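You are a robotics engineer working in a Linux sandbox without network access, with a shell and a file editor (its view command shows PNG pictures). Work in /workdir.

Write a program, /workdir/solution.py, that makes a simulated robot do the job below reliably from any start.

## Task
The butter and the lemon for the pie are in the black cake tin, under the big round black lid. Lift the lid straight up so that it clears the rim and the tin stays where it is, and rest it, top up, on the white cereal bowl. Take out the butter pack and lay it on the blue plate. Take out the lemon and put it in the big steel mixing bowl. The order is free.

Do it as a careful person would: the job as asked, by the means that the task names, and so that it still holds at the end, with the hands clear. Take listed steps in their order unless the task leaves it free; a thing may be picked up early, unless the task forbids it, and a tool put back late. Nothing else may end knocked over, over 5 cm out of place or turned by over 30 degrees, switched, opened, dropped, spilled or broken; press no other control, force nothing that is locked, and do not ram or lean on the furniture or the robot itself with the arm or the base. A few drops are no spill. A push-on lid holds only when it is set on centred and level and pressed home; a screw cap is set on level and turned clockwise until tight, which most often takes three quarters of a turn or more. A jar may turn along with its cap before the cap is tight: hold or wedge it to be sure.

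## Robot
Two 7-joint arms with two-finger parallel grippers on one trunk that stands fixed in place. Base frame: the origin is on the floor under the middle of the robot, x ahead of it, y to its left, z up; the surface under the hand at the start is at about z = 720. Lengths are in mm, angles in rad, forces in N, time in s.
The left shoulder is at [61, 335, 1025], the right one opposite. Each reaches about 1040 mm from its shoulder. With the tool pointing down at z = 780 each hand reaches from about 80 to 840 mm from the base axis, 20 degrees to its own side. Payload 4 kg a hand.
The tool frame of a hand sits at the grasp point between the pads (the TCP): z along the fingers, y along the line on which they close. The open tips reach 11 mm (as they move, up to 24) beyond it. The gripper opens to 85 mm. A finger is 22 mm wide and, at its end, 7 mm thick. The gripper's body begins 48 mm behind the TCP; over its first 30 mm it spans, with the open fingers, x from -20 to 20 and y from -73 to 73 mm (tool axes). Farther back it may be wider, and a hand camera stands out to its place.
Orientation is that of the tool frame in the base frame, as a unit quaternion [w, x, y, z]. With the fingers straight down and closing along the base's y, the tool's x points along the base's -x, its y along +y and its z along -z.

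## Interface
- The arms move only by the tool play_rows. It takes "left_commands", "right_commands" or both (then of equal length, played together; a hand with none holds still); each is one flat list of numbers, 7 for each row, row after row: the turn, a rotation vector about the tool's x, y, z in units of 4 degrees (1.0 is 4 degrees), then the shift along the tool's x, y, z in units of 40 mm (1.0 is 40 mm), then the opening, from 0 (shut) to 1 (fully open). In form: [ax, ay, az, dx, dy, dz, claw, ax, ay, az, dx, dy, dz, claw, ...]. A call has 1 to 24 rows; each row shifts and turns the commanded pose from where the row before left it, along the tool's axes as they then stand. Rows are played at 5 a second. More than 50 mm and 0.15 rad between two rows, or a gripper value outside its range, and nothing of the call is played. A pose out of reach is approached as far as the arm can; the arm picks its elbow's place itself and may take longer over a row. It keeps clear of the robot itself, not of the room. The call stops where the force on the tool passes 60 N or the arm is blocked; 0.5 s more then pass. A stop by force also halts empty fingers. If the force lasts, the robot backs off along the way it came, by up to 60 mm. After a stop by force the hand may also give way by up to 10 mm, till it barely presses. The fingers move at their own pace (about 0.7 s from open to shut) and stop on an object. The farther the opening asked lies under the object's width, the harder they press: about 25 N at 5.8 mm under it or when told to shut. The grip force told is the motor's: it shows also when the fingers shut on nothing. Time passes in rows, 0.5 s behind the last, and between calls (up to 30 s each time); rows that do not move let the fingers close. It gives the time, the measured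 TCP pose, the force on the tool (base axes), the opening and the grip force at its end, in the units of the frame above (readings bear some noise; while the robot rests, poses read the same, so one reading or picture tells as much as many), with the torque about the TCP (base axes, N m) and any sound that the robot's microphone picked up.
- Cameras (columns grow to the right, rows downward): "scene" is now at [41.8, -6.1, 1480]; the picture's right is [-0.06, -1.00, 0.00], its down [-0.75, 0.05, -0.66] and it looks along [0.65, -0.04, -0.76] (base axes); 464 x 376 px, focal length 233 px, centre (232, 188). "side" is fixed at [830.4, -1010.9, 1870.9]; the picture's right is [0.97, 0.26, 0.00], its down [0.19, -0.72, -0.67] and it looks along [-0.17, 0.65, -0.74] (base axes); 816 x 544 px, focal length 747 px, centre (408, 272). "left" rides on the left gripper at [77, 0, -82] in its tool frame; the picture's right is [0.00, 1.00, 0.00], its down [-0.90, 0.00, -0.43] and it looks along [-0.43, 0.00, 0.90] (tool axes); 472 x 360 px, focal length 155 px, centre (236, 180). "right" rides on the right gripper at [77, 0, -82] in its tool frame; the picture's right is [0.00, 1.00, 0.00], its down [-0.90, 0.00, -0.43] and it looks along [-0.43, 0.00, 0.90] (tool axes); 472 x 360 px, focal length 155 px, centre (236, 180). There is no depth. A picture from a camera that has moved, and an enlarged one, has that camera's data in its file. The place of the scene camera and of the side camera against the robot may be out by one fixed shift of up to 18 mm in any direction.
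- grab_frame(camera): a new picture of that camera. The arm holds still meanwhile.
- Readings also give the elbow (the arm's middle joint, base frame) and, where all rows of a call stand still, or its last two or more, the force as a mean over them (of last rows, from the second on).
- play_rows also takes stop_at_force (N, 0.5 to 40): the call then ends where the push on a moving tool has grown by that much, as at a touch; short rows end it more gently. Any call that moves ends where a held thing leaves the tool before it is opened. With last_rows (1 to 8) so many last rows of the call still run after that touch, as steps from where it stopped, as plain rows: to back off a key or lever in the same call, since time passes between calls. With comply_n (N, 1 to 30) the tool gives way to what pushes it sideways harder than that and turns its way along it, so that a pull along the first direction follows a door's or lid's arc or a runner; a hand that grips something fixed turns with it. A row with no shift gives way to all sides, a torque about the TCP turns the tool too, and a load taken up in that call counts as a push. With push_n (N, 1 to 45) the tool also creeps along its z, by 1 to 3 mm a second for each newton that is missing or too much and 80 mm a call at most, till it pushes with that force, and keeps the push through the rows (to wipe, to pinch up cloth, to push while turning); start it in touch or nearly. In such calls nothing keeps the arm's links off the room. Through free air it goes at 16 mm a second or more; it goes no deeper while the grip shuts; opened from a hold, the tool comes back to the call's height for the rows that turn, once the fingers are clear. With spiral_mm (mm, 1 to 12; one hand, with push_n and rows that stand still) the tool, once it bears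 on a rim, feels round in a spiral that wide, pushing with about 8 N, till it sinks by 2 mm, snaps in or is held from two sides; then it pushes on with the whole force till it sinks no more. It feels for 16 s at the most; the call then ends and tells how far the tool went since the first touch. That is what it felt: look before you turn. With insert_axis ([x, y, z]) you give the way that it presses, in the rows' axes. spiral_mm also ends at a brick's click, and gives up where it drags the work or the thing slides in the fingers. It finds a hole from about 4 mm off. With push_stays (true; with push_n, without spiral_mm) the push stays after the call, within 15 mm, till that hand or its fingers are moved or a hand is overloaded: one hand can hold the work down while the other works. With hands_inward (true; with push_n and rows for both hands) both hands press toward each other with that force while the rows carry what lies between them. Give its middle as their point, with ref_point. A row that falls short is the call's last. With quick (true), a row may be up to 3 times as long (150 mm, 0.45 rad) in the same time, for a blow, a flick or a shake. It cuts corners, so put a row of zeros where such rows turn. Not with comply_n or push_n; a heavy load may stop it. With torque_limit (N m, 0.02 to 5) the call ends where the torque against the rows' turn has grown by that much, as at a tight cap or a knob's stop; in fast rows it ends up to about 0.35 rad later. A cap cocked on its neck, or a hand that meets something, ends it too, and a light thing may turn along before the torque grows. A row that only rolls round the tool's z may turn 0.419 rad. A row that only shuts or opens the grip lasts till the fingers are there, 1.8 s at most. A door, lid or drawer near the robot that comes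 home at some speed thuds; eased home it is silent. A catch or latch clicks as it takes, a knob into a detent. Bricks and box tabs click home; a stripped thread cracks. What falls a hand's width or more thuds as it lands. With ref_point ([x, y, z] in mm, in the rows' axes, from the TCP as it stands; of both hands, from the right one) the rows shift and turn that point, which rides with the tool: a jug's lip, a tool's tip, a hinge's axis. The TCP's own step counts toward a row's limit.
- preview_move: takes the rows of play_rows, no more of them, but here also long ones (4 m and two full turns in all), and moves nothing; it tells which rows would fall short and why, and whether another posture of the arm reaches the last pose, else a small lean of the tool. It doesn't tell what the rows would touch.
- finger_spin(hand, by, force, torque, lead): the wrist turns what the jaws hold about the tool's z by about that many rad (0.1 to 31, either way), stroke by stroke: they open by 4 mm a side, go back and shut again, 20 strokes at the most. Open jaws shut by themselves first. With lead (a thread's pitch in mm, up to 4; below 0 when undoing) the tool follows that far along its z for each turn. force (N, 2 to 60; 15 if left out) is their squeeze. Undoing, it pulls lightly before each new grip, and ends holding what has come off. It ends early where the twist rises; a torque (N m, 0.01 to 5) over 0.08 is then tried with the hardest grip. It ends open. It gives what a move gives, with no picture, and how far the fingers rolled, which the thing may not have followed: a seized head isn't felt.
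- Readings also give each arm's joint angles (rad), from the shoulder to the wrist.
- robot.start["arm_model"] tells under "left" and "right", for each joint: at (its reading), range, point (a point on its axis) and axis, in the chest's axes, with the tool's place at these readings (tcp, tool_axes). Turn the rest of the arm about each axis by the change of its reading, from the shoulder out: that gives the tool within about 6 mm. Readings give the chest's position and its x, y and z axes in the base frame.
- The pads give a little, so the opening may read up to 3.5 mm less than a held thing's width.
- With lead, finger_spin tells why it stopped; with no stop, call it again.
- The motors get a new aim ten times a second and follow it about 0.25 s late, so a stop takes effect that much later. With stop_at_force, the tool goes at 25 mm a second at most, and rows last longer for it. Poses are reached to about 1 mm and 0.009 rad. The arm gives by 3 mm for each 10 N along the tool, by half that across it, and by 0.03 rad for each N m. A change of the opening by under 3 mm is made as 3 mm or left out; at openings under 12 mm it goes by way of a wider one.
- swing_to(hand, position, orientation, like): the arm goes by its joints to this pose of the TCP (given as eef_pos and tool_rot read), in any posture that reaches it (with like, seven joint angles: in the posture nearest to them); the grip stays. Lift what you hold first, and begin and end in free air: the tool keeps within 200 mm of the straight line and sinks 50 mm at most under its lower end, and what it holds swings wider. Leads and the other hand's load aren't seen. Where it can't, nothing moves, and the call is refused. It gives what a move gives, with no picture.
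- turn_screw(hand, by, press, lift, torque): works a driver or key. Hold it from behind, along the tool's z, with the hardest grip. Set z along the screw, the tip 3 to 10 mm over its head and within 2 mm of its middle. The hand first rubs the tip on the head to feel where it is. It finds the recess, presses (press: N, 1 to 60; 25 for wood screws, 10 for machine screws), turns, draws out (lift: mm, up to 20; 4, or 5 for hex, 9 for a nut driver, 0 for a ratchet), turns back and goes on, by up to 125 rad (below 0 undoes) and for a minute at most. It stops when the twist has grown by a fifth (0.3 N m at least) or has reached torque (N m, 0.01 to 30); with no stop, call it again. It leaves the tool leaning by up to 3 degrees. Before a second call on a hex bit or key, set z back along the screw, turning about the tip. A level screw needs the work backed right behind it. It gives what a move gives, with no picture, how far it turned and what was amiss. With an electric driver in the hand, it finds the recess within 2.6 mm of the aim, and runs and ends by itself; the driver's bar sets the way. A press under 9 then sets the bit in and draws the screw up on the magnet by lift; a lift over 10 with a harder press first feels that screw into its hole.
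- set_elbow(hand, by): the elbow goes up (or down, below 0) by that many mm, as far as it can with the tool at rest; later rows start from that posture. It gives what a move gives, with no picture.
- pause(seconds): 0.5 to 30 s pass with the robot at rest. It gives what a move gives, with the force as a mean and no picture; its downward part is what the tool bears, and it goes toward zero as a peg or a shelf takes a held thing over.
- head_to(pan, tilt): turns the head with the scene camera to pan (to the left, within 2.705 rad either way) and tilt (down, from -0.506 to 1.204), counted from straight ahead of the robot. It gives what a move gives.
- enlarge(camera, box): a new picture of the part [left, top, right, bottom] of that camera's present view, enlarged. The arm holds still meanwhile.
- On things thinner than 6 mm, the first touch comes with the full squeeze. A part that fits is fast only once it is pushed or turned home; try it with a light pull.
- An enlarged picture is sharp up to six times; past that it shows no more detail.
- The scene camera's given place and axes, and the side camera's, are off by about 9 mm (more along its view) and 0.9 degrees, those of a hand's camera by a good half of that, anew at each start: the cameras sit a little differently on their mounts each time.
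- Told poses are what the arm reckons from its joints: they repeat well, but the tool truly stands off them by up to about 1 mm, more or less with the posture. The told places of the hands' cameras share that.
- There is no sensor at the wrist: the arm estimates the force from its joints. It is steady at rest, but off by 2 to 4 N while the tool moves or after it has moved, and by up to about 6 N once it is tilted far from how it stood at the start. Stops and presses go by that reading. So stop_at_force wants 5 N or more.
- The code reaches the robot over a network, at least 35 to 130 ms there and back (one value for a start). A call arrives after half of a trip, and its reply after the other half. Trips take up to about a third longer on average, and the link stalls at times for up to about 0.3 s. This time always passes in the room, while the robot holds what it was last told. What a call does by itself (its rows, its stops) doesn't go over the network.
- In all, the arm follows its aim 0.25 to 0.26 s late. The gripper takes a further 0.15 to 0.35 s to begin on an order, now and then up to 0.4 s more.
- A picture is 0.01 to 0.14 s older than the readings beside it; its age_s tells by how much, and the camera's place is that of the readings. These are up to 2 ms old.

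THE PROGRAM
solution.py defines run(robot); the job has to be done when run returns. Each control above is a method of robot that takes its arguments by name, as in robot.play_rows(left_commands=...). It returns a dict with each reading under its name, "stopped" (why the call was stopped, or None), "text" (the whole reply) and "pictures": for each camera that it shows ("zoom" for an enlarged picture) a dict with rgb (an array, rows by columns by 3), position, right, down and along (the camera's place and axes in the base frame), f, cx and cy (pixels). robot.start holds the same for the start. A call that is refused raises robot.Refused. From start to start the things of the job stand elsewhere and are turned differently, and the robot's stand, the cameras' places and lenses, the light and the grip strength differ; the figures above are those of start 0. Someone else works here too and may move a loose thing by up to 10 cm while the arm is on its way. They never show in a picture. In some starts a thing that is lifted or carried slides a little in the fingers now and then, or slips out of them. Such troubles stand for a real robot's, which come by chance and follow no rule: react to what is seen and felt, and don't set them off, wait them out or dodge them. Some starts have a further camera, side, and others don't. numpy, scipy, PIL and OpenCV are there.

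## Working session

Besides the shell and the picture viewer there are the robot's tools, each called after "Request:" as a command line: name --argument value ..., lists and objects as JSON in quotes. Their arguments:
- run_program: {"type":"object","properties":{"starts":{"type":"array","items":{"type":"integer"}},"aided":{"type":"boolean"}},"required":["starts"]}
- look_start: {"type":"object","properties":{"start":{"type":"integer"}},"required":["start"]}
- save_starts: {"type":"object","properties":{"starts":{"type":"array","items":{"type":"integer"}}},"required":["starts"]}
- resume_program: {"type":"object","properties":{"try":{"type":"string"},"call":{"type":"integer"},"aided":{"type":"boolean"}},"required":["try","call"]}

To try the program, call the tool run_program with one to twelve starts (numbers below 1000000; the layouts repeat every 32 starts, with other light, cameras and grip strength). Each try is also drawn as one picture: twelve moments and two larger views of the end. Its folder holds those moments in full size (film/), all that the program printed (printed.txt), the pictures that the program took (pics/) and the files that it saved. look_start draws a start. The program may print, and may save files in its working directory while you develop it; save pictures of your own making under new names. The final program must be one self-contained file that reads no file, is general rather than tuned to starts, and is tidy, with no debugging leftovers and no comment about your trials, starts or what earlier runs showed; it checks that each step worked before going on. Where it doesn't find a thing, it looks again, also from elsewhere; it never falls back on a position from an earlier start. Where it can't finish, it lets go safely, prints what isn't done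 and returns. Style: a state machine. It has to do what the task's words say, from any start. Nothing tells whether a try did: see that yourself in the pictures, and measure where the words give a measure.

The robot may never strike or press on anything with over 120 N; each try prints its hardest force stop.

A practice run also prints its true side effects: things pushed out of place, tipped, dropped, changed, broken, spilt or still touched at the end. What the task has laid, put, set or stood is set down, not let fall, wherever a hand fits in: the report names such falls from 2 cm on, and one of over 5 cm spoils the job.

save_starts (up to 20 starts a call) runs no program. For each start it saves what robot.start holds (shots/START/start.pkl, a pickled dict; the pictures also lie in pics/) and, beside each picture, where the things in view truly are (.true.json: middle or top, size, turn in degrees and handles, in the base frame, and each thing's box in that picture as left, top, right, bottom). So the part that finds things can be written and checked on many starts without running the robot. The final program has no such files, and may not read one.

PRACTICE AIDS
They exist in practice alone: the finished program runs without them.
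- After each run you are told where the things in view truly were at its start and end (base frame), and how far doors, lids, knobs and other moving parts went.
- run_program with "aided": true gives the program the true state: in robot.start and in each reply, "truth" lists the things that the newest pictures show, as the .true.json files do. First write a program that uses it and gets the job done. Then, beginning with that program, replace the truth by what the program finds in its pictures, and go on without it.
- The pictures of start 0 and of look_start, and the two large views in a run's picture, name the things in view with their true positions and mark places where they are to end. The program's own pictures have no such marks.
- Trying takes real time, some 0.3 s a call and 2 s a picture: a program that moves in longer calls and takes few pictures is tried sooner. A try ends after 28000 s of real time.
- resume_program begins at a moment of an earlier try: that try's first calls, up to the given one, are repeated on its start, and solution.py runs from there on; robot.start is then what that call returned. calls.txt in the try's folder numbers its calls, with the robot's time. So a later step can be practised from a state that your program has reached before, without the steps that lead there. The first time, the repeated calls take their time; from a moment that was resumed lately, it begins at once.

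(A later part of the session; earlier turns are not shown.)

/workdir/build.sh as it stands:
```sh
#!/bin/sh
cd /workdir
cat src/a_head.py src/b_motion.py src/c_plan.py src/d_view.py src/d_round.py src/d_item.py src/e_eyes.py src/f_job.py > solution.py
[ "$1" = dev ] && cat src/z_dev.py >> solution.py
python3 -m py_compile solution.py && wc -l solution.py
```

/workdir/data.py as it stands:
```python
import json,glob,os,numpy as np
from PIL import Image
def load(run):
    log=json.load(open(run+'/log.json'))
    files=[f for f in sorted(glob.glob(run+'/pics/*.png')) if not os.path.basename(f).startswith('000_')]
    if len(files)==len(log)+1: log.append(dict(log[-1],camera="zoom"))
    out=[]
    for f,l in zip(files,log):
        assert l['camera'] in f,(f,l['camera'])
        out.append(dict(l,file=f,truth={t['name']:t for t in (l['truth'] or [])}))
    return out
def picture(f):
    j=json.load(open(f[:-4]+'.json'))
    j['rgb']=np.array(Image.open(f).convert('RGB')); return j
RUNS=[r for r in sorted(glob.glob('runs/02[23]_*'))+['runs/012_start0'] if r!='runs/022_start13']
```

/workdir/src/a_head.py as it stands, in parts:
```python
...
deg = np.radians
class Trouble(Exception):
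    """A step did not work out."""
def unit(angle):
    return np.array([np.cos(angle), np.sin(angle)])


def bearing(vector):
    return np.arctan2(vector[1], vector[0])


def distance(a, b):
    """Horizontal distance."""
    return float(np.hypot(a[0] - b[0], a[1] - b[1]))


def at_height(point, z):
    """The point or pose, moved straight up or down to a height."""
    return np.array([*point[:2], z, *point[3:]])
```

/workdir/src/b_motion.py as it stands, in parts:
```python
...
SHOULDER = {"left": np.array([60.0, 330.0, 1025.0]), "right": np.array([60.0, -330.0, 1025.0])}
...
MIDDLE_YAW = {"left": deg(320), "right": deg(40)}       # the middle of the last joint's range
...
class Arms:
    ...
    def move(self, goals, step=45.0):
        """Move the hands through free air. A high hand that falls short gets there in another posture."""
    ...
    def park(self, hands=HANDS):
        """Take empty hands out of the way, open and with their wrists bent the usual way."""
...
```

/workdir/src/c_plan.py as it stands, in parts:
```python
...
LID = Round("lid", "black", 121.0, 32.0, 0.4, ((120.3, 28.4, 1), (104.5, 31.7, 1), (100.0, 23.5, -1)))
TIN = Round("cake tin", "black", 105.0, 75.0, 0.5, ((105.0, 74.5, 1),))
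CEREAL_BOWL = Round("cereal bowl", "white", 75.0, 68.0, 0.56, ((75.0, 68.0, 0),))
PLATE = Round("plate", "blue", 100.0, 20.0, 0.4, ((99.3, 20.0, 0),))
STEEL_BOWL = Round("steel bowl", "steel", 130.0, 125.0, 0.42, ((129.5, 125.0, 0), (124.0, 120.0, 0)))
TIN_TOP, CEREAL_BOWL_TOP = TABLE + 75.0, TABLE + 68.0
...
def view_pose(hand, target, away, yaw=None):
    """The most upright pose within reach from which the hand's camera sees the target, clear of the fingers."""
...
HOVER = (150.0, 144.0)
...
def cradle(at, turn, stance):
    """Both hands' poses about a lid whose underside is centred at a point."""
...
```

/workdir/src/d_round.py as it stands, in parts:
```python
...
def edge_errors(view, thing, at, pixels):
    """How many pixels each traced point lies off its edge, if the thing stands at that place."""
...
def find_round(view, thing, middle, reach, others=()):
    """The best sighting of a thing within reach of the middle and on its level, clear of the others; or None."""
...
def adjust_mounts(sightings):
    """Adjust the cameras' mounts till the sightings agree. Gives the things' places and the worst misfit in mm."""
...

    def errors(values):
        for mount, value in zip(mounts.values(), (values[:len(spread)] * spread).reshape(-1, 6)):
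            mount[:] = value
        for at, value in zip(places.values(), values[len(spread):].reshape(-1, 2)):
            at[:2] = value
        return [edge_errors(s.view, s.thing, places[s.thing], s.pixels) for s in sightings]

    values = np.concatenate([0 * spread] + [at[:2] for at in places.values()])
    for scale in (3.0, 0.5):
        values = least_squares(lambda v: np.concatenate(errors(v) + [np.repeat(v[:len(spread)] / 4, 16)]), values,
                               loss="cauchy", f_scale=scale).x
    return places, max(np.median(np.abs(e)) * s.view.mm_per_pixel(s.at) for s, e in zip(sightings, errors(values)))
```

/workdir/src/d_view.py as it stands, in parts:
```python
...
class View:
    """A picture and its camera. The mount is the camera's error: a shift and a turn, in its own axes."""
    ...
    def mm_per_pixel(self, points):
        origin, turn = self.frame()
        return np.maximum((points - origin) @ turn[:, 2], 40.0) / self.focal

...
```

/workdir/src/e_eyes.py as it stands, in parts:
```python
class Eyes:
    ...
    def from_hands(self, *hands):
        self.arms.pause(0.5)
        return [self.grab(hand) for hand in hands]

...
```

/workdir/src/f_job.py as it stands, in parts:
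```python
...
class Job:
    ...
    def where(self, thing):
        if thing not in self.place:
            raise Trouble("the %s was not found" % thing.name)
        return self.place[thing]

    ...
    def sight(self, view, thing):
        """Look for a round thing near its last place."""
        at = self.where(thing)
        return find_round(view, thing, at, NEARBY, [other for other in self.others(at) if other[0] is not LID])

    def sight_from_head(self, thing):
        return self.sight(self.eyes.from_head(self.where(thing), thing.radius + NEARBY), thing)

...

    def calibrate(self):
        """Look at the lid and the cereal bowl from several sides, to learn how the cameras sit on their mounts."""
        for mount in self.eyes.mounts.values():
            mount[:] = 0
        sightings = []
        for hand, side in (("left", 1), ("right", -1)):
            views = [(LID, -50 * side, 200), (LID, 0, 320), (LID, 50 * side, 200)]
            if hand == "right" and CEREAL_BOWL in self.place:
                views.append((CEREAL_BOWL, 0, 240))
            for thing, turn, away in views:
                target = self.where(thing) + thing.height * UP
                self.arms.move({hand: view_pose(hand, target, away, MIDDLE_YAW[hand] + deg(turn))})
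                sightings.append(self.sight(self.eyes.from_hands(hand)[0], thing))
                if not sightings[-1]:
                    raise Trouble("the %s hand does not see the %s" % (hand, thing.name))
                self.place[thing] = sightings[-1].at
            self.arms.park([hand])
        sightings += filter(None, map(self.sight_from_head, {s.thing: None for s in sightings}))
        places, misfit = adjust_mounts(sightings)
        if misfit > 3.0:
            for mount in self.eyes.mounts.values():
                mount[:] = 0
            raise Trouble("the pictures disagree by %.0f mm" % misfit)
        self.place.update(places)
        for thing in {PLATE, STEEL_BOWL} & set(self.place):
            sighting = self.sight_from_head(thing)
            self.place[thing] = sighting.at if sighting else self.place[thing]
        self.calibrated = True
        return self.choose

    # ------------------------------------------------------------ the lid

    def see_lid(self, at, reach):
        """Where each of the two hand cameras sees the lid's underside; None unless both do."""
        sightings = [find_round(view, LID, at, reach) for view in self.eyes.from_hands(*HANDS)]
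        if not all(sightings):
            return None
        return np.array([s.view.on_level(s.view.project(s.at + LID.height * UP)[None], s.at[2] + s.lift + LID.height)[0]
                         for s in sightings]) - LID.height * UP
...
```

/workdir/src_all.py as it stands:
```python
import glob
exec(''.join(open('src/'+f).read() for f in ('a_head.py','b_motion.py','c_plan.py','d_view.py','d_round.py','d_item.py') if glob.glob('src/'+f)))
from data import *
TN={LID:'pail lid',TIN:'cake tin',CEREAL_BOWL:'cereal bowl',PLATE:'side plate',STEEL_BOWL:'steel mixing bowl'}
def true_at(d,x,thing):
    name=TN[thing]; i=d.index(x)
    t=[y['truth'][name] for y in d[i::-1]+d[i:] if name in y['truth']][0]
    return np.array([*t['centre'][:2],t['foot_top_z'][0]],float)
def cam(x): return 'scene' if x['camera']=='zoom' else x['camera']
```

```bash
cd /workdir; ls runs/031_start48; cut -c1-230 runs/031_start48/dev.txt | sed 's/np.float64//g'
```

```text
calls.txt
dev.txt
film
film.png
mounts.pkl
pics
printed.txt
solution.py
survey t=0
   find scene lid ([512.7, 111.1, 795.0], 23.7, 0.8)
   find scene plate ([772.6, 202.7, 720.0], 27.3, 0.75)
   find scene steel bowl ([878.4, -154.3, 720.0], 25.9, 0.84)
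   find scene cereal bowl ([545.1, -270.0, 720.0], 5.4, 0.91)
   find scene cake tin None
calibrate t=5
   find left lid ([497.7, 97.4, 795.0], 1.9, 0.93)
   find left lid ([500.0, 95.2, 795.0], 1.5, 0.96)
   find left lid ([504.1, 97.0, 795.0], 1.8, 0.96)
   find right lid ([501.6, 100.3, 795.0], 0.4, 0.92)
   find right lid ([500.8, 97.6, 795.0], 0.5, 0.96)
   find right lid ([499.5, 99.4, 795.0], 0.5, 0.95)
   find right cereal bowl ([536.7, -272.1, 720.0], -6.0, 0.95)
   find scene lid ([513.0, 111.0, 795.0], 23.2, 0.86)
   find scene cereal bowl ([545.4, -269.8, 720.0], 6.0, 0.93)
   misfit 3.94 {'lid': [500.7, 100.2, 795.0], 'cereal bowl': [537.0, -269.5, 720.0]}
let_go t=49
survey t=52
   find scene lid ([512.6, 111.1, 795.0], 24.3, 0.8)
   find scene plate ([772.5, 202.7, 720.0], 26.7, 0.76)
   find scene steel bowl ([878.2, -154.2, 720.0], 25.8, 0.84)
   find scene cereal bowl ([545.3, -270.0, 720.0], 5.4, 0.91)
   find scene cake tin None
calibrate t=52
   find left lid ([497.6, 97.2, 795.0], 2.1, 0.93)
   find left lid ([500.3, 95.0, 795.0], 1.7, 0.95)
   find left lid ([504.1, 96.8, 795.0], 1.8, 0.95)
   find right lid ([501.6, 100.3, 795.0], 0.5, 0.93)
   find right lid ([501.2, 97.7, 795.0], 0.5, 0.96)
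   find right lid ([499.5, 99.3, 795.0], 0.5, 0.95)
   find right cereal bowl ([536.8, -270.5, 720.0], -10.7, 0.92)
   find scene lid ([513.0, 111.1, 795.0], 22.9, 0.87)
   find scene cereal bowl ([545.4, -269.9, 720.0], 5.6, 0.95)
   misfit 2.79 {'lid': [500.6, 100.4, 795.0], 'cereal bowl': [532.9, -270.1, 720.0]}
   find scene plate ([750.9, 184.5, 720.0], -0.0, 0.74)
   find scene steel bowl ([848.4, -160.2, 720.0], 0.7, 0.78)
take_lid t=97
see_lid t=102
   find left lid ([503.3, 100.8, 795.0], -0.6, 0.89)
   find right lid ([500.3, 100.7, 795.0], 0.2, 0.91)
   -> see_lid [[503.4, 100.4, 794.4], [500.3, 100.6, 795.2]]
   follow True {'stop_at_force': 12} [('left', [501.5, 244.4, 823.5], [-0.3, -0.1, -0.8], [-0.5, 0.3, 2.4], 85.2, 0.1), ('right', [501.2, -43.8, 823.1], [-0.6, -0.3, -1.2], [1.1, 2.3, 2.2], 85.2, 0.1)] None
see_lid t=110
   find left lid ([501.0, 99.7, 794.8], -0.1, 0.72)
   find right lid ([500.6, 101.3, 794.8], 0.2, 0.85)
   -> see_lid [[501.0, 99.7, 794.7], [500.6, 101.0, 795.0]]
   follow True {'stop_at_force': 12} [('left', [500.5, 213.1, 787.6], [-0.3, -0.2, 0.2], [-0.3, 1.3, 2.8], 85.2, 0.0), ('right', [500.2, -12.2, 787.0], [-0.6, 0.5, -0.4], [-0.8, 1.9, 1.4], 85.2, 0.0)] None
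see_lid t=121
   find left lid ([503.4, 97.0, 889.8], 1.6, 0.54)
   find right lid ([501.8, 102.9, 889.8], 0.4, 0.75)
   -> see_lid [[503.5, 99.6, 891.4], [501.8, 102.3, 890.2]]
lay_lid t=122
   find scene cereal bowl ([532.4, -270.3, 720.0], -2.5, 0.95)
carry_over t=122
feasible t=122
   -> feasible True
   -> carry_over (array([ 532.89228345, -270.07152038,  788.        ]), (0.0))
   find scene cereal bowl None
   follow True {'stop_at_force': 15} [('left', [532.8, -168.8, 784.3], [-0.1, 4.3, -0.2], [-0.1, 5.2, 1.7], 85.2, 0.4), ('right', [532.4, -370.1, 784.8], [-0.5, -3.0, 0.3], [0.8, -2.2, -0.8], 85.2, 0.9)] None
   follow True {'stop_at_force': 12} [('left', [532.9, -169.6, 771.9], [0.0, 3.5, 1.4], [-1.2, 5.6, 5.2], 85.6, 0.2), ('right', [532.3, -370.5, 772.5], [-0.6, -3.4, 2.0], [-0.3, -3.5, 2.7], 85.6, 0.3)] None
see_lid t=136
   find left lid ([533.7, -274.6, 788.0], 1.8, 0.53)
   find right lid ([532.3, -267.9, 788.0], 0.3, 0.74)
   -> see_lid [[533.7, -271.5, 789.8], [532.3, -268.4, 788.3]]
leave_lid t=140
see_lid t=140
   find left lid ([532.9, -271.2, 788.0], 0.3, 0.73)
   find right lid ([532.7, -268.4, 788.0], 0.2, 0.89)
   -> see_lid [[532.9, -270.7, 788.3], [532.7, -268.6, 788.2]]
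seek_item t=148
   find right cake tin ([500.3, 101.1, 720.0], -0.9, 0.94)
   item right lemon ([496.0, 48.1, 752.5], 86, (86.0, 58.0, 57.0))
   item right butter ([499.8, 142.0, 744.0], 0, (100.0, 62.0, 40.0))
take_item t=154
   find right cake tin ([500.5, 101.0, 720.0], -0.4, 0.94)
   item right lemon ([496.5, 48.6, 752.5], 88, (86.0, 58.0, 57.0))
   follow True {} [('right', [496.1, 50.2, 857.5], [-0.4, 0.6, -0.5], [-0.3, 0.7, 0.6], 72.5, 0.1)] None
   follow True {'stop_at_force': 12} [('right', [496.2, 49.1, 758.1], [-0.3, -0.5, -0.0], [0.9, 2.5, 0.7], 72.5, 0.1)] None
   follow True {} [('right', [496.3, 49.6, 759.8], [0.1, 0.5, 1.7], [0.9, 2.0, 2.5], 50.4, 36.7)] None
put_item t=166
   find right steel bowl None
   find scene steel bowl None
   find right steel bowl ([851.3, -155.1, 720.0], 0.0, 0.69)
   find right steel bowl ([851.4, -155.1, 720.0], -0.1, 0.67)
   follow True {} [('right', [821.0, -161.8, 920.6], [0.3, 0.1, 0.6], [-0.3, 2.7, -0.5], 49.9, 35.4)] None
   find right steel bowl ([851.0, -155.2, 720.0], -0.1, 0.66)
   follow True {'stop_at_force': 8} [('right', [842.0, -157.5, 810.4], [-0.2, -0.3, -0.5], [-0.1, 2.6, 0.0], 49.9, 36.1)] None
   find right steel bowl None
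   find scene steel bowl ([848.0, -160.0, 720.0], 1.3, 0.71)
   follow True {'stop_at_force': 8} [('right', [842.4, -157.4, 780.9], [0.2, -0.2, -0.0], [-0.3, 2.1, 0.3], 49.9, 35.5)] None
   follow False {'stop_at_force': 6} [('right', [842.8, -157.5, 763.5], [0.6, -0.3, 5.6], [0.6, 2.2, 2.6], 49.9, 35.3)] stopped in row 12 (right hand): the force on the tool changed by as much as was asked; the commanded pose now 
   follow True {} [('right', [842.0, -157.5, 762.4], [-0.8, 0.0, -1.1], [0.6, 2.0, 1.3], 61.9, 0.4)] None
leave_item t=194
   shows right lemon True
seek_item t=204
   find left cake tin ([500.8, 100.4, 720.0], -0.9, 0.95)
   item left lemon None
   item left butter ([501.5, 142.9, 744.0], -2, (100.0, 62.0, 40.0))
take_item t=212
   find left cake tin ([499.3, 103.0, 720.0], 0.3, 0.79)
   item left butter ([501.4, 144.4, 744.0], -2, (100.0, 62.0, 40.0))
   follow True {} [('left', [502.0, 144.4, 872.4], [0.6, 0.0, 0.1], [-1.8, -0.3, 1.6], 76.3, 0.0)] None
   follow True {'stop_at_force': 12} [('left', [500.1, 144.3, 772.3], [-1.3, -0.1, -0.4], [-0.7, -1.5, 2.2], 76.0, 0.1)] None
   follow True {} [('left', [500.5, 145.0, 773.1], [0.4, 0.7, 0.8], [-1.0, -2.2, 2.0], 61.2, 10.4)] None
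shift_item t=223
   follow True {} [('left', [501.4, 143.8, 777.4], [-0.0, -0.6, -1.3], [-0.8, -0.4, -2.6], 61.2, 10.9)] None
   follow True {'stop_at_force': 12} [('left', [499.3, 102.8, 779.2], [-0.0, -0.2, 0.5], [-1.2, 0.4, -1.7], 61.2, 10.0)] None
   follow False {'stop_at_force': 6} [('left', [499.6, 103.3, 773.2], [0.3, 0.3, 3.5], [-2.6, 0.1, -1.7], 61.2, 10.3)] stopped in row 5 (left hand): the force on the tool changed by as much as was asked; the commanded pose now lie
   follow True {} [('left', [499.7, 103.2, 773.3], [0.1, -0.1, 0.1], [-2.6, 0.1, 0.8], 84.0, 0.1)] None
   find left cake tin ([501.4, 103.5, 720.0], -0.2, 0.69)
   item left butter ([500.5, 106.3, 744.0], -2, (100.0, 62.0, 40.0))
take_item t=233
   find left cake tin ([500.8, 105.5, 720.0], 0.1, 0.77)
   item left butter ([499.3, 108.7, 744.0], -4, (100.0, 62.0, 40.0))
   follow True {} [('left', [496.1, 109.0, 851.6], [-0.6, 0.2, -0.2], [0.3, -0.6, 0.9], 84.0, 0.0)] None
   follow True {'stop_at_force': 12} [('left', [496.8, 109.7, 751.2], [0.1, 0.9, -0.1], [-1.7, -0.5, 1.4], 84.0, 0.0)] None
   follow True {} [('left', [496.8, 109.6, 752.1], [0.0, -0.1, 0.9], [-1.0, -0.1, 2.5], 61.2, 8.7)] None
put_item t=244
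   find left plate ([753.7, 182.2, 720.0], 0.0, 0.93)
   find left plate None
   find scene plate ([751.0, 184.6, 720.0], 0.2, 0.9)
   follow True {'stop_at_force': 8} [('left', [751.1, 182.4, 803.4], [-0.1, -0.4, 0.1], [-0.1, -1.0, -1.0], 61.2, 8.9)] None
   find left plate ([752.5, 192.5, 720.0], 0.8, 0.6)
   follow True {'stop_at_force': 8} [('left', [751.4, 183.4, 773.2], [0.2, 0.6, -0.1], [-1.2, -0.3, -0.8], 61.2, 8.3)] None
   follow False {'stop_at_force': 6} [('left', [751.3, 182.8, 754.1], [0.1, 0.0, 3.8], [-0.7, -1.7, 0.2], 61.2, 8.2)] stopped in row 12 (left hand): the force on the tool changed by as much as was asked; the commanded pose now lie
   follow True {} [('left', [751.4, 182.7, 754.2], [0.1, -0.1, 0.1], [-0.2, -1.7, 2.1], 84.0, 0.1)] None
leave_item t=265
   shows left butter True
survey t=275
   find scene lid ([523.5, -267.0, 795.0], -5.1, 0.82)
   find scene plate ([750.9, 184.8, 720.0], -1.3, 0.85)
   find scene steel bowl ([848.2, -159.9, 720.0], 1.1, 0.85)
   find scene cereal bowl None
   find scene cake tin ([500.3, 100.5, 720.0], -1.9, 0.82)
   shows scene lemon True
   shows scene butter True
```

View /workdir/runs/031_start48/film.png

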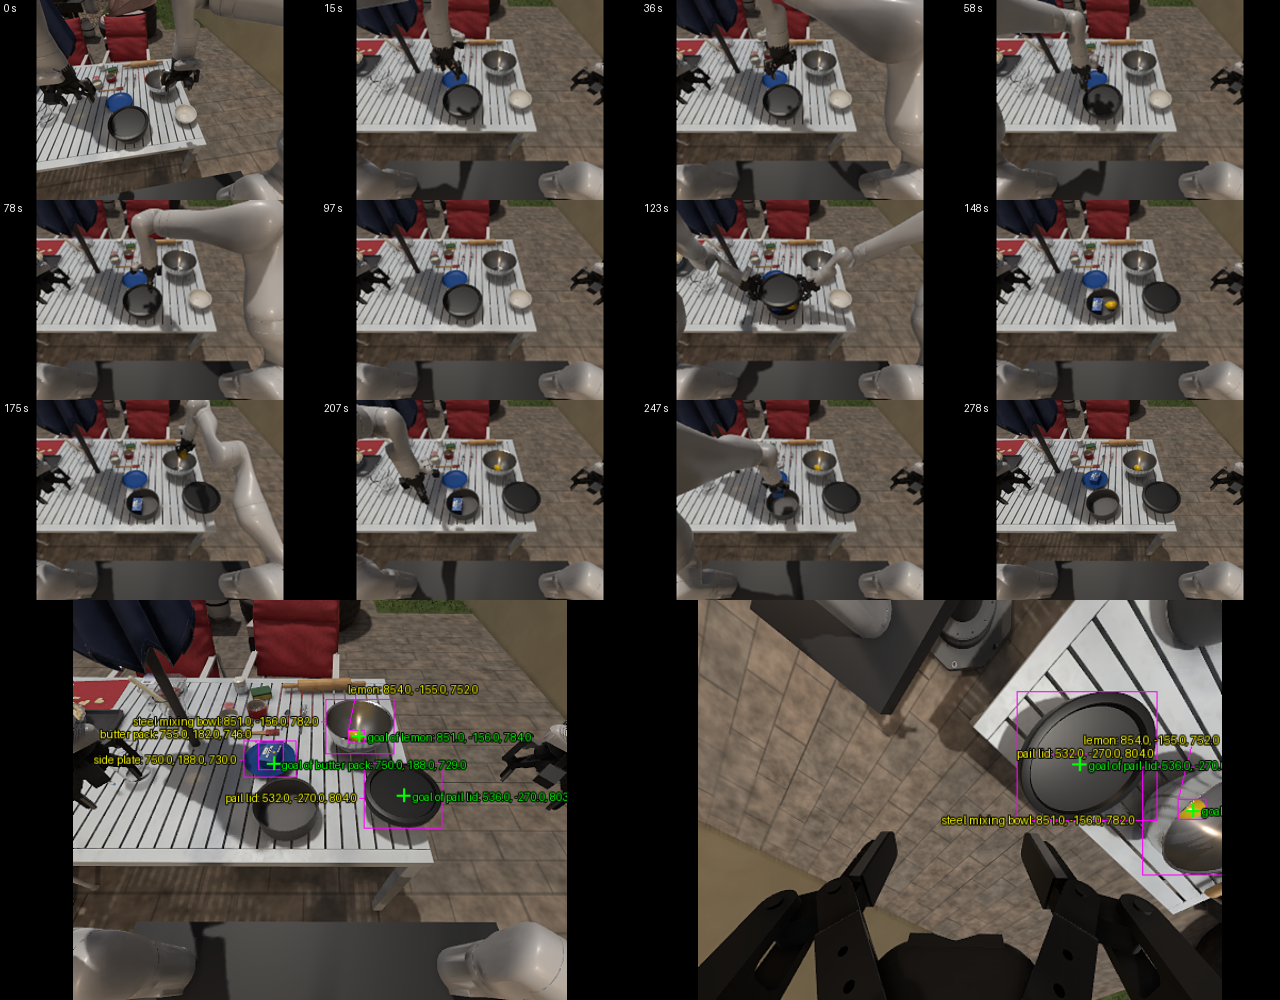

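```bash
cd /workdir && ls runs/031_start48/pics/*.png | xargs -n1 basename | tr '\n' ' '; cat > t_dbg.py <<'EOF'
from src_all import *
import pickle
r='runs/031_start48'; M=pickle.load(open(r+'/mounts.pkl','rb'))
print({k:(np.round(m[:3],1),np.round(np.degrees(m[3:]),2)) for k,m in M.items()})
fs=sorted(glob.glob(r+'/pics/*_left.png'))[4:]
m=M['left'].copy(); S=[]
for f in fs:
    v=View('left',picture(f),m); n=int(os.path.basename(f)[:3])
    for th,at in ((LID,[500,100,795.]),(TIN,[500,100,720.]),(PLATE,[750,188,720.]),(STEEL_BOWL,[851,-156,720.])):
        if (th is LID and n>65) or (th is TIN and n<100): continue
        s=find_round(v,th,np.array(at),25)
        if s and s.score>.6: S.append((s,np.array(at),n)); print(n,th.name[:5],np.round(s.at-at,1)[:2],round(s.lift,1),round(s.score,2),end='; ')
def f(p):
    m[:]=p*[1,1,1,.002,.002,.002]
    return np.concatenate([edge_errors(s.view,s.thing,at,s.pixels) for s,at,n in S])
p=least_squares(f,np.zeros(6),loss='cauchy',f_scale=.5).x; f(p); print(); print(np.round(m[:3],1),np.round(np.degrees(m[3:]),2))
for s,at,n in S:
    k=find_round(s.view,s.thing,at,25); print(n,s.thing.name[:5],np.round(k.at-at,1)[:2],round(k.lift,1),round(k.score,2),end='; ')
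EOF
python3 t_dbg.py
```

```text
000_left.png 000_right.png 000_scene.png 000_side.png 004_scene.png 005_zoom.png 009_left.png 013_left.png 016_left.png 023_right.png 027_right.png 030_right.png 034_right.png 037_zoom.png 038_zoom.png 040_zoom.png 044_left.png 048_left.png 051_left.png 058_right.png 062_right.png 065_right.png 069_right.png 072_zoom.png 073_zoom.png 074_zoom.png 075_zoom.png 079_left.png 080_right.png 084_left.png 085_right.png 092_left.png 093_right.png 094_zoom.png 098_zoom.png 104_left.png 105_right.png 109_left.png 110_right.png 116_right.png 120_right.png 128_right.png 129_zoom.png 133_right.png 135_right.png 138_right.png 142_right.png 143_zoom.png 150_right.png 157_left.png 160_left.png 173_left.png 176_left.png 184_left.png 187_left.png 188_zoom.png 191_left.png 198_left.png 202_zoom.png 203_zoom.png 204_zoom.png {'left': (array([-3.1,  0.3,  2.4]), array([-0.33, -1.01,  2.19])), 'right': (array([1.7, 1.1, 0.9]), array([ 0.4 , -0.67, -0.06])), 'scene': (array([-5.2,  0.4, 18. ]), array([-0.67,  0.87,  0.26]))}
44 lid [1.  0.5] 0.1 0.92; 44 plate [  2.9 -11. ] -1.8 0.88; 48 lid [0.7 0.4] -0.1 0.95; 48 plate [ -2.8 -16.4] 18.2 0.75; 51 lid [0.8 0.1] -0.1 0.96; 79 plate [ 13.3 -11.2] 10.1 0.86; 84 plate [ 11.7 -11.3] 6.2 0.91; 157 cake  [0.8 0.4] -0.9 0.95; 160 cake  [-0.7  3. ] 0.3 0.79; 173 cake  [1.4 3.5] -0.2 0.69; 176 cake  [0.8 5.5] 0.1 0.76; 176 plate [ 4.6 -6.8] 0.6 0.65; 184 plate [ 3.7 -5.8] -0.1 0.93; 191 plate [2.  4.8] 1.5 0.6; 198 plate [1.7 5.7] 0.9 0.86; 
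[-2.1  2.8  2.9] [ 0.06 -0.19 -0.23]
44 lid [1.  0.7] 0.5 0.92; 44 plate [0.7 0.3] -0.2 0.87; 48 lid [ 0.3 -0. ] 0.1 0.95; 48 plate [-0.6 -0.4] -1.5 0.9; 51 lid [ 0.1 -0.5] 0.3 0.95; 79 plate [0.1 0.1] -0.6 0.89; 84 plate [0.7 0.7] -0.0 0.88; 157 cake  [ 0.3 -0.5] -0.5 0.93; 160 cake  [ 0.1 -0.4] -0.1 0.74; 173 cake  [0.4 0.4] -0.4 0.7; 176 cake  [0.  0.5] -0.6 0.8; 176 plate [-0.8 -0.8] -0.8 0.65; 184 plate [-0.3 -0.7] -0.2 0.94; 191 plate [-0.1 -0. ] 0.5 0.61; 198 plate [-0.1 -0.2] -0.3 0.87; 
```

```bash
cd /workdir && python3 - <<'EOF'
s=open('src/d_round.py').read()
a=s.index('    def errors(values):')
s=s[:a]+'''    def errors(values):
        for mount, value in zip(mounts.values(), (values[:len(spread)] * spread).reshape(-1, 6)):
            mount[:] = value
        for at, value in zip(places.values(), values[len(spread):].reshape(-1, 2)):
            at[:2] = value
        found = [edge_errors(s.view, s.thing, places[s.thing], s.pixels) for s in sightings]
        # Only the lid's edges are sharp enough to go by their size.
        return [e if s.thing is LID else e - e.mean() for s, e in zip(sightings, found)]

    values = least_squares(lambda v: np.append(0.15 * np.arcsinh(np.concatenate(errors(v))), v[:len(spread)]),
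                           np.concatenate([0 * spread] + [at[:2] for at in places.values()])).x
    return places, max(np.median(np.abs(e)) * s.view.mm_per_pixel(s.at) for s, e in zip(sightings, errors(values)))

'''
open('src/d_round.py','w').write(s)
s=open('src/f_job.py').read()
a=s.index('    def calibrate(self):'); b=s.index('    # ------------------------------------------------------------ the lid')
s=s[:a]+'''    def sight_from_pose(self, hand, pose, thing):
        self.arms.move({hand: pose})
        sighting = self.sight(self.eyes.from_hands(hand)[0], thing)
        if not sighting:
            raise Trouble("the %s hand does not see the %s" % (hand, thing.name))
        self.place[thing] = sighting.at
        return sighting

    def calibrate(self):
        """Look at the lid and the cereal bowl from several sides, to learn how the cameras sit on their mounts."""
        sightings = []
        for hand, side in (("left", 1), ("right", -1)):
            for turn, beyond, away in ((50, 110, 230), (0, 0, 320), (-50, 110, 230)):
                at = self.where(LID)
                target = at + [*(beyond * unit(bearing(at - SHOULDER[hand]))), LID.height]
                pose = view_pose(hand, target, away, MIDDLE_YAW[hand] + side * deg(turn))
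                sightings.append(self.sight_from_pose(hand, pose, LID))
            sightings.append(self.sight_from_pose(hand, cradle(self.place[LID], 0.0, HOVER)[hand], LID))
            if hand == "right" and CEREAL_BOWL in self.place:
                pose = view_pose(hand, at_height(self.place[CEREAL_BOWL], CEREAL_BOWL_TOP), 240, deg(90))
                sightings.append(self.sight_from_pose(hand, pose, CEREAL_BOWL))
            self.arms.park([hand])
        sightings += filter(None, [self.sight_from_head(thing) for thing in (LID, CEREAL_BOWL) if thing in self.place])
        places, misfit = adjust_mounts(sightings)
        if misfit > 3.0:
            for mount in self.eyes.mounts.values():
                mount[:] = 0
            raise Trouble("the pictures disagree by %.0f mm" % misfit)
        self.place.update(places)
        for sighting in filter(None, [self.sight_from_head(thing) for thing in self.place if thing not in places]):
            self.place[sighting.thing] = sighting.at
        self.calibrated = True
        return self.choose

'''+s[b:]
open('src/f_job.py','w').write(s)
EOF
cat > t_cal.py <<'EOF'
from src_all import *
import pickle
out={}
for r in RUNS:
    d=load(r); m={c:np.zeros(6) for c in ('left','right','scene')}; x=d[1]
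    v=View('scene',picture(x['file']),m['scene'])
    S=[find_round(v,th,true_at(d,x,th),70) for th in (LID,CEREAL_BOWL)]; B=[]
    for y in d:
        if y['tag'] in('calib','lid150'):
            w=View(y['camera'],picture(y['file']),m[y['camera']])
            S.append(find_round(w,LID,S[0].at,130)); B.append(find_round(w,CEREAL_BOWL,S[1].at,70))
    pl,mis=adjust_mounts(S+[max(filter(None,B),key=lambda s:s.score)])
    line=r[-8:]+' mis %.1f '%mis+' '.join('%.1f'%distance(pl[th],true_at(d,x,th)) for th in pl)+' |'
    for th in (PLATE,STEEL_BOWL):
        s=find_round(v,th,true_at(d,x,th),70); line+=' %.1f'%distance(s.at,true_at(d,x,th))
    e=[]
    for y in d:
        if y['tag'] in ('hover lemon','hover butter','shifted'):
            at=true_at(d,y,TIN); e.append(distance(find_round(View('h',picture(y['file']),m[y['camera']]),TIN,at,30).at,at))
    print(line,'| tin',np.round(e,1),np.round(np.degrees([np.linalg.norm(k[3:]) for k in m.values()]),1)); out[r]=m
pickle.dump(out,open('mounts.pkl','wb'))
EOF
python3 t_cal.py; ./build.sh dev
```

```text
_start10 mis 1.5 0.9 1.5 | 1.6 1.8 | tin [1.4 0.4 0.7 0.4] [0.2 0.2 0.3]
_start19 mis 0.6 1.2 2.0 | 3.8 7.4 | tin [1.  1.5 1.8 1.9] [0.2 0.2 0.3]
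2_start2 mis 1.1 1.1 4.6 | 4.7 4.9 | tin [1.2 0.8 0.8 1.1] [0.2 0.1 0.5]
_start31 mis 1.4 1.4 1.2 | 1.1 2.4 | tin [4.3 0.8 0.6 0.3] [0.2 0.1 0.2]
2_start9 mis 2.4 0.8 1.4 | 3.5 6.4 | tin [0.9 1.5 1.3 1.1] [0.3 0.1 0.5]
3_start1 mis 1.1 1.3 1.4 | 4.1 8.4 | tin [1.1 3.1 3.  3. ] [0.5 0.3 0.6]
_start11 mis 0.7 1.0 1.0 | 1.2 1.4 | tin [] [0.1 0.4 0.8]
_start12 mis 0.7 0.8 0.8 | 2.5 0.7 | tin [1.2 0.9 1.1 1.2] [0.2 0.1 0.3]
_start13 mis 1.0 0.7 5.1 | 3.0 11.7 | tin [1.6 1.7 1.3 1.6] [0.1 0.2 0.6]
_start14 mis 1.4 0.6 1.9 | 0.9 0.7 | tin [0.3 0.2 0.1 0.6] [0.4 0.3 0.4]
_start15 mis 0.9 0.8 2.1 | 4.3 5.1 | tin [0.8 0.6 1.1 1. ] [0.4 0.2 0.7]
3_start3 mis 0.9 0.9 2.2 | 4.9 7.0 | tin [] [0.2 0.2 0.4]
3_start4 mis 1.1 0.6 2.3 | 2.4 2.3 | tin [0.7 0.7 0.6 1.3] [0.3 0.3 0.7]
3_start5 mis 1.8 1.7 3.8 | 5.6 9.3 | tin [2.6 1.  1.  1.2] [0.2 0.3 0.4]
3_start6 mis 1.3 1.2 1.3 | 3.2 1.1 | tin [1.3 1.  0.7 1.2] [0.6 0.1 0.7]
3_start7 mis 0.8 1.0 2.8 | 1.6 1.6 | tin [1.2 1.6 1.5 0.8] [0.3 0.4 0.3]
3_start8 mis 1.4 0.6 0.7 | 6.4 8.9 | tin [1.  1.  1.2 1.3] [0.2 0.1 0.6]
2_start0 mis 0.9 1.5 1.9 | 2.4 6.4 | tin [1.3 1.9 2.  1.6] [0.2 0.3 0.6]
1222 solution.py
```

Request:
run_program --starts '[35,43,52,56]'

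```text
start 35: the program ran to its end; ended at 466 s after 303 calls; force stops 0; side effects: none; picture: runs/032_start35/film.png
truly, at the start (base frame, mm): pail lid middle [350.0, 150.0, 811.0], turned -90.0 degrees; cereal bowl middle [286.0, -202.0, 754.0], turned -164.0 degrees; side plate middle [598.0, 295.0, 730.0], turned 18.0 degrees; steel mixing bowl middle [860.0, -116.0, 782.0], turned -162.0 degrees; cake tin middle [350.0, 150.0, 757.0], turned -90.0 degrees
truly, at the end (base frame, mm): pail lid middle [288.0, -221.0, 804.0], turned -89.0 degrees; cereal bowl middle [286.0, -202.0, 754.0], turned -164.0 degrees; butter pack middle [597.0, 295.0, 746.0], turned 0.0 degrees; side plate middle [598.0, 295.0, 730.0], turned 18.0 degrees; lemon middle [862.0, -118.0, 752.0]; steel mixing bowl middle [860.0, -116.0, 782.0], turned -162.0 degrees; cake tin middle [352.0, 149.0, 757.0], turned -90.0 degrees
lay_lid: the hands find no way to carry the lid
lay_lid: the hands find no way to carry the lid
lay_lid: the lid does not come to rest on the cereal bowl
lay_lid: the lid does not come to rest on the cereal bowl
Not done: the lid is not on the cereal bowl.

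start 43: the program ran to its end; ended at 357 s after 210 calls; force stops 0; side effects: pail lid was dropped, not set down; pail lid was let fall 11 cm into its place; picture: runs/032_start43/film.png
truly, at the start (base frame, mm): pail lid middle [450.0, 100.0, 811.0], turned -90.0 degrees; cereal bowl middle [428.0, -129.0, 754.0], turned 142.0 degrees; side plate middle [710.0, 150.0, 730.0], turned -90.0 degrees; steel mixing bowl middle [806.0, -142.0, 782.0], turned -30.0 degrees; cake tin middle [450.0, 100.0, 757.0], turned -90.0 degrees
truly, at the end (base frame, mm): pail lid middle [407.0, -132.0, 804.0], turned -41.0 degrees; cereal bowl middle [427.0, -129.0, 754.0], turned 138.0 degrees; butter pack middle [713.0, 148.0, 746.0], turned -20.0 degrees; side plate middle [710.0, 150.0, 730.0], turned -90.0 degrees; lemon middle [824.0, -138.0, 752.0]; steel mixing bowl middle [806.0, -142.0, 782.0], turned -30.0 degrees
take_lid: a hand met something on its way: stopped in row 6 (left hand): the force on the tool changed by as much as was asked; the commanded pose now lies on the row's line, as far along as the tool got
take_lid: a hand met something on its way: stopped in row 6 (left hand): the force on the tool changed by as much as was asked; the commanded pose now lies on the row's line, as far along as the tool got
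Done.

start 52: the program ran to its end; ended at 235 s after 145 calls; force stops 0; side effects: none; picture: runs/032_start52/film.png
truly, at the start (base frame, mm): pail lid middle [500.0, 100.0, 811.0], turned -90.0 degrees; cereal bowl middle [463.0, -166.0, 754.0], turned 80.0 degrees; side plate middle [749.0, 210.0, 730.0], turned -100.0 degrees; steel mixing bowl middle [988.0, -176.0, 782.0], turned 34.0 degrees; cake tin middle [500.0, 100.0, 757.0], turned -90.0 degrees
truly, at the end (base frame, mm): pail lid middle [461.0, -166.0, 804.0], turned -53.0 degrees; cereal bowl middle [463.0, -166.0, 754.0], turned 80.0 degrees; butter pack middle [749.0, 208.0, 746.0], turned -11.0 degrees; side plate middle [749.0, 210.0, 730.0], turned -100.0 degrees; lemon middle [1032.0, -171.0, 756.0]; steel mixing bowl middle [988.0, -176.0, 782.0], turned 34.0 degrees
Done.

start 56: the program ran to its end; ended at 342 s after 215 calls; force stops 0; side effects: pail lid was dropped, not set down; pail lid was let fall 11 cm into its place; picture: runs/032_start56/film.png
truly, at the start (base frame, mm): pail lid middle [450.0, 50.0, 811.0], turned -90.0 degrees; cereal bowl middle [408.0, -176.0, 754.0], turned 56.0 degrees; side plate middle [694.0, 208.0, 730.0], turned -19.0 degrees; steel mixing bowl middle [768.0, -230.0, 782.0], turned 104.0 degrees; cake tin middle [450.0, 50.0, 757.0], turned -90.0 degrees
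truly, at the end (base frame, mm): pail lid middle [449.0, 116.0, 811.0], turned -102.0 degrees; cereal bowl middle [408.0, -176.0, 754.0], turned 56.0 degrees; side plate middle [694.0, 208.0, 730.0], turned -19.0 degrees; lemon middle [450.0, 3.0, 752.0]; steel mixing bowl middle [768.0, -230.0, 782.0], turned 104.0 degrees
lay_lid: the lid does not come to rest on the cereal bowl
lay_lid: the lid does not come to rest on the cereal bowl
take_lid: a hand met something on its way: stopped in row 7 (right hand): the force on the tool changed by as much as was asked; the commanded pose now lies on the row's line, as far along as the tool got
lay_lid: the lid does not come to rest on the cereal bowl
lay_lid: the lid does not come to rest on the cereal bowl
Not done: the lid is not on the cereal bowl; the lemon is not in the steel bowl; the butter is not on the plate.
```

```bash
cd /workdir; f(){ sed 's/np.float64//g; s/stopped in row/STOP/; s/: the force on the tool changed.*//; s/stop_at_force/saf/' $1 | cut -c1-210; }; f runs/032_start56/dev.txt | sed -n '/^take_lid/,$p' | grep -v '^   find scene \(plate\|steel\)' | head -62
```

```text
take_lid t=58
see_lid t=63
   find left lid ([450.1, 49.2, 795.0], -0.1, 0.89)
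   find right lid ([450.5, 49.4, 795.0], 0.1, 0.9)
   -> see_lid [[450.2, 49.1, 794.9], [450.5, 49.3, 795.1]]
   follow True {'saf': 12} [('left', [450.0, 193.0, 824.1], [-0.3, -0.2, -0.4], [2.3, -1.2, 2.6], 85.2, 0.1), ('right', [450.3, -94.5, 824.5], [-0.0, 0.3, 0.0], [2.4, -2.0, 0.7], 85.2, 0.1)] None
see_lid t=70
   find left lid ([450.0, 49.4, 795.0], -0.2, 0.88)
   find right lid ([450.5, 50.9, 795.0], 0.5, 0.88)
   -> see_lid [[450.0, 49.2, 794.8], [450.5, 50.1, 795.5]]
   follow True {'saf': 12} [('left', [450.2, 163.4, 788.3], [-0.1, 0.8, 0.6], [1.9, 0.8, 1.1], 85.2, 0.0), ('right', [450.5, -63.7, 787.3], [0.2, -0.3, -0.4], [2.1, -2.5, -0.1], 85.2, 0.1)] None
see_lid t=80
   find left lid ([452.1, 49.6, 890.0], -0.4, 0.82)
   find right lid ([452.1, 50.7, 890.0], 0.3, 0.51)
   -> see_lid [[452.1, 49.0, 889.6], [452.1, 50.1, 890.3]]
lay_lid t=82
   find scene cereal bowl ([409.2, -176.8, 720.0], -12.2, 0.94)
carry_over t=82
feasible t=82
   -> feasible False
feasible t=82
   -> feasible True
   -> carry_over (array([ 409.30042827, -176.47543669,  788.        ]), (0.9424777960769379))
   find scene cereal bowl None
   follow True {'saf': 15} [('left', [328.0, -117.5, 783.9], [-2.8, 2.0, -0.6], [-4.1, 3.9, 1.1], 85.6, 0.4), ('right', [491.1, -235.0, 784.1], [3.3, -1.5, -0.4], [5.9, -7.0, -0.4], 85.2, 0.3)] None
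   follow True {'saf': 12} [('left', [328.3, -117.9, 772.5], [-2.5, 1.6, 2.0], [-4.4, 4.5, 6.1], 85.6, 0.3), ('right', [491.3, -235.3, 772.5], [3.5, -1.8, 2.0], [5.3, -6.9, 4.1], 85.6, 0.1)] None
see_lid t=96
   find left lid ([409.2, -176.7, 788.0], -0.3, 0.81)
   find right lid None
carry_over t=101
feasible t=101
   -> feasible False
feasible t=101
   -> feasible True
   -> carry_over (array([450.28152477,  49.64805785, 795.16219231]), (0.0))
   find scene cereal bowl ([409.1, -176.7, 720.0], -11.9, 0.92)
let_go t=107
see_lid t=108
   find left lid ([452.1, 49.7, 889.4], -0.6, 0.76)
   find right lid ([452.2, 50.2, 889.4], 0.2, 0.5)
   -> see_lid [[452.1, 48.8, 888.8], [452.2, 49.8, 889.7]]
return_lid t=109
carry_over t=109
feasible t=109
   -> feasible True
   follow True {} [('left', [450.8, 150.1, 874.3], [0.5, 3.5, -0.2], [1.3, 5.5, 0.8], 85.2, 0.1), ('right', [452.1, -50.7, 873.6], [1.8, -3.3, -0.9], [4.4, -8.6, -1.4], 85.2, 0.0)] None
   -> carry_over (array([450.28152477,  49.64805785, 795.16219231]), (0.0))
   follow True {'saf': 20} [('left', [450.9, 149.9, 835.8], [0.6, 3.3, 0.6], [0.5, 3.4, 3.1], 85.2, 0.0), ('right', [451.8, -50.9, 834.3], [1.5, -3.5, -0.9], [3.7, -7.3, -0.5], 85.2, 0.3)] None
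   follow True {'saf': 20} [('left', [450.0, 163.4, 813.6], [-0.3, 0.8, 0.4], [1.9, -1.5, 0.9], 85.2, 0.1), ('right', [450.4, -63.7, 812.1], [0.1, -0.3, -1.1], [2.7, -2.2, -0.4], 85.2, 0.0)] None
   follow True {'saf': 20} [('left', [449.6, 163.2, 788.6], [-0.7, 0.6, 0.9], [0.7, 1.1, 0.9], 85.2, 0.1), ('right', [450.3, -63.6, 787.3], [0.0, -0.2, -0.4], [2.4, -1.3, 0.9], 85.2, 0.1)] None
   follow True {'saf': 20} [('left', [450.2, 193.9, 825.9], [-0.1, 0.3, 1.2], [1.6, 0.2, 1.2], 85.2, 0.1), ('right', [450.4, -94.9, 823.7], [0.1, -0.5, -1.0], [4.6, -1.3, -0.1], 85.2, 0.0)] None
survey t=120
   find scene lid ([451.0, 59.2, 795.0], -0.8, 0.81)
   find scene cereal bowl ([409.4, -176.8, 720.0], -12.9, 0.89)
   find scene cake tin None
take_lid t=126
see_lid t=132
   find left lid ([451.0, 58.8, 795.0], -0.2, 0.89)
   find right lid ([451.2, 58.9, 795.0], 0.0, 0.88)
   -> see_lid [[451.0, 58.7, 794.8], [451.2, 58.9, 795.0]]
   follow True {'saf': 12} [('left', [450.9, 203.3, 824.6], [-0.2, 0.5, 0.2], [2.2, -1.2, 0.6], 85.2, 0.1), ('right', [450.7, -85.2, 823.6], [-0.4, 0.0, -0.8], [1.7, -2.2, 0.3], 85.2, 0.0)] None
see_lid t=139
```

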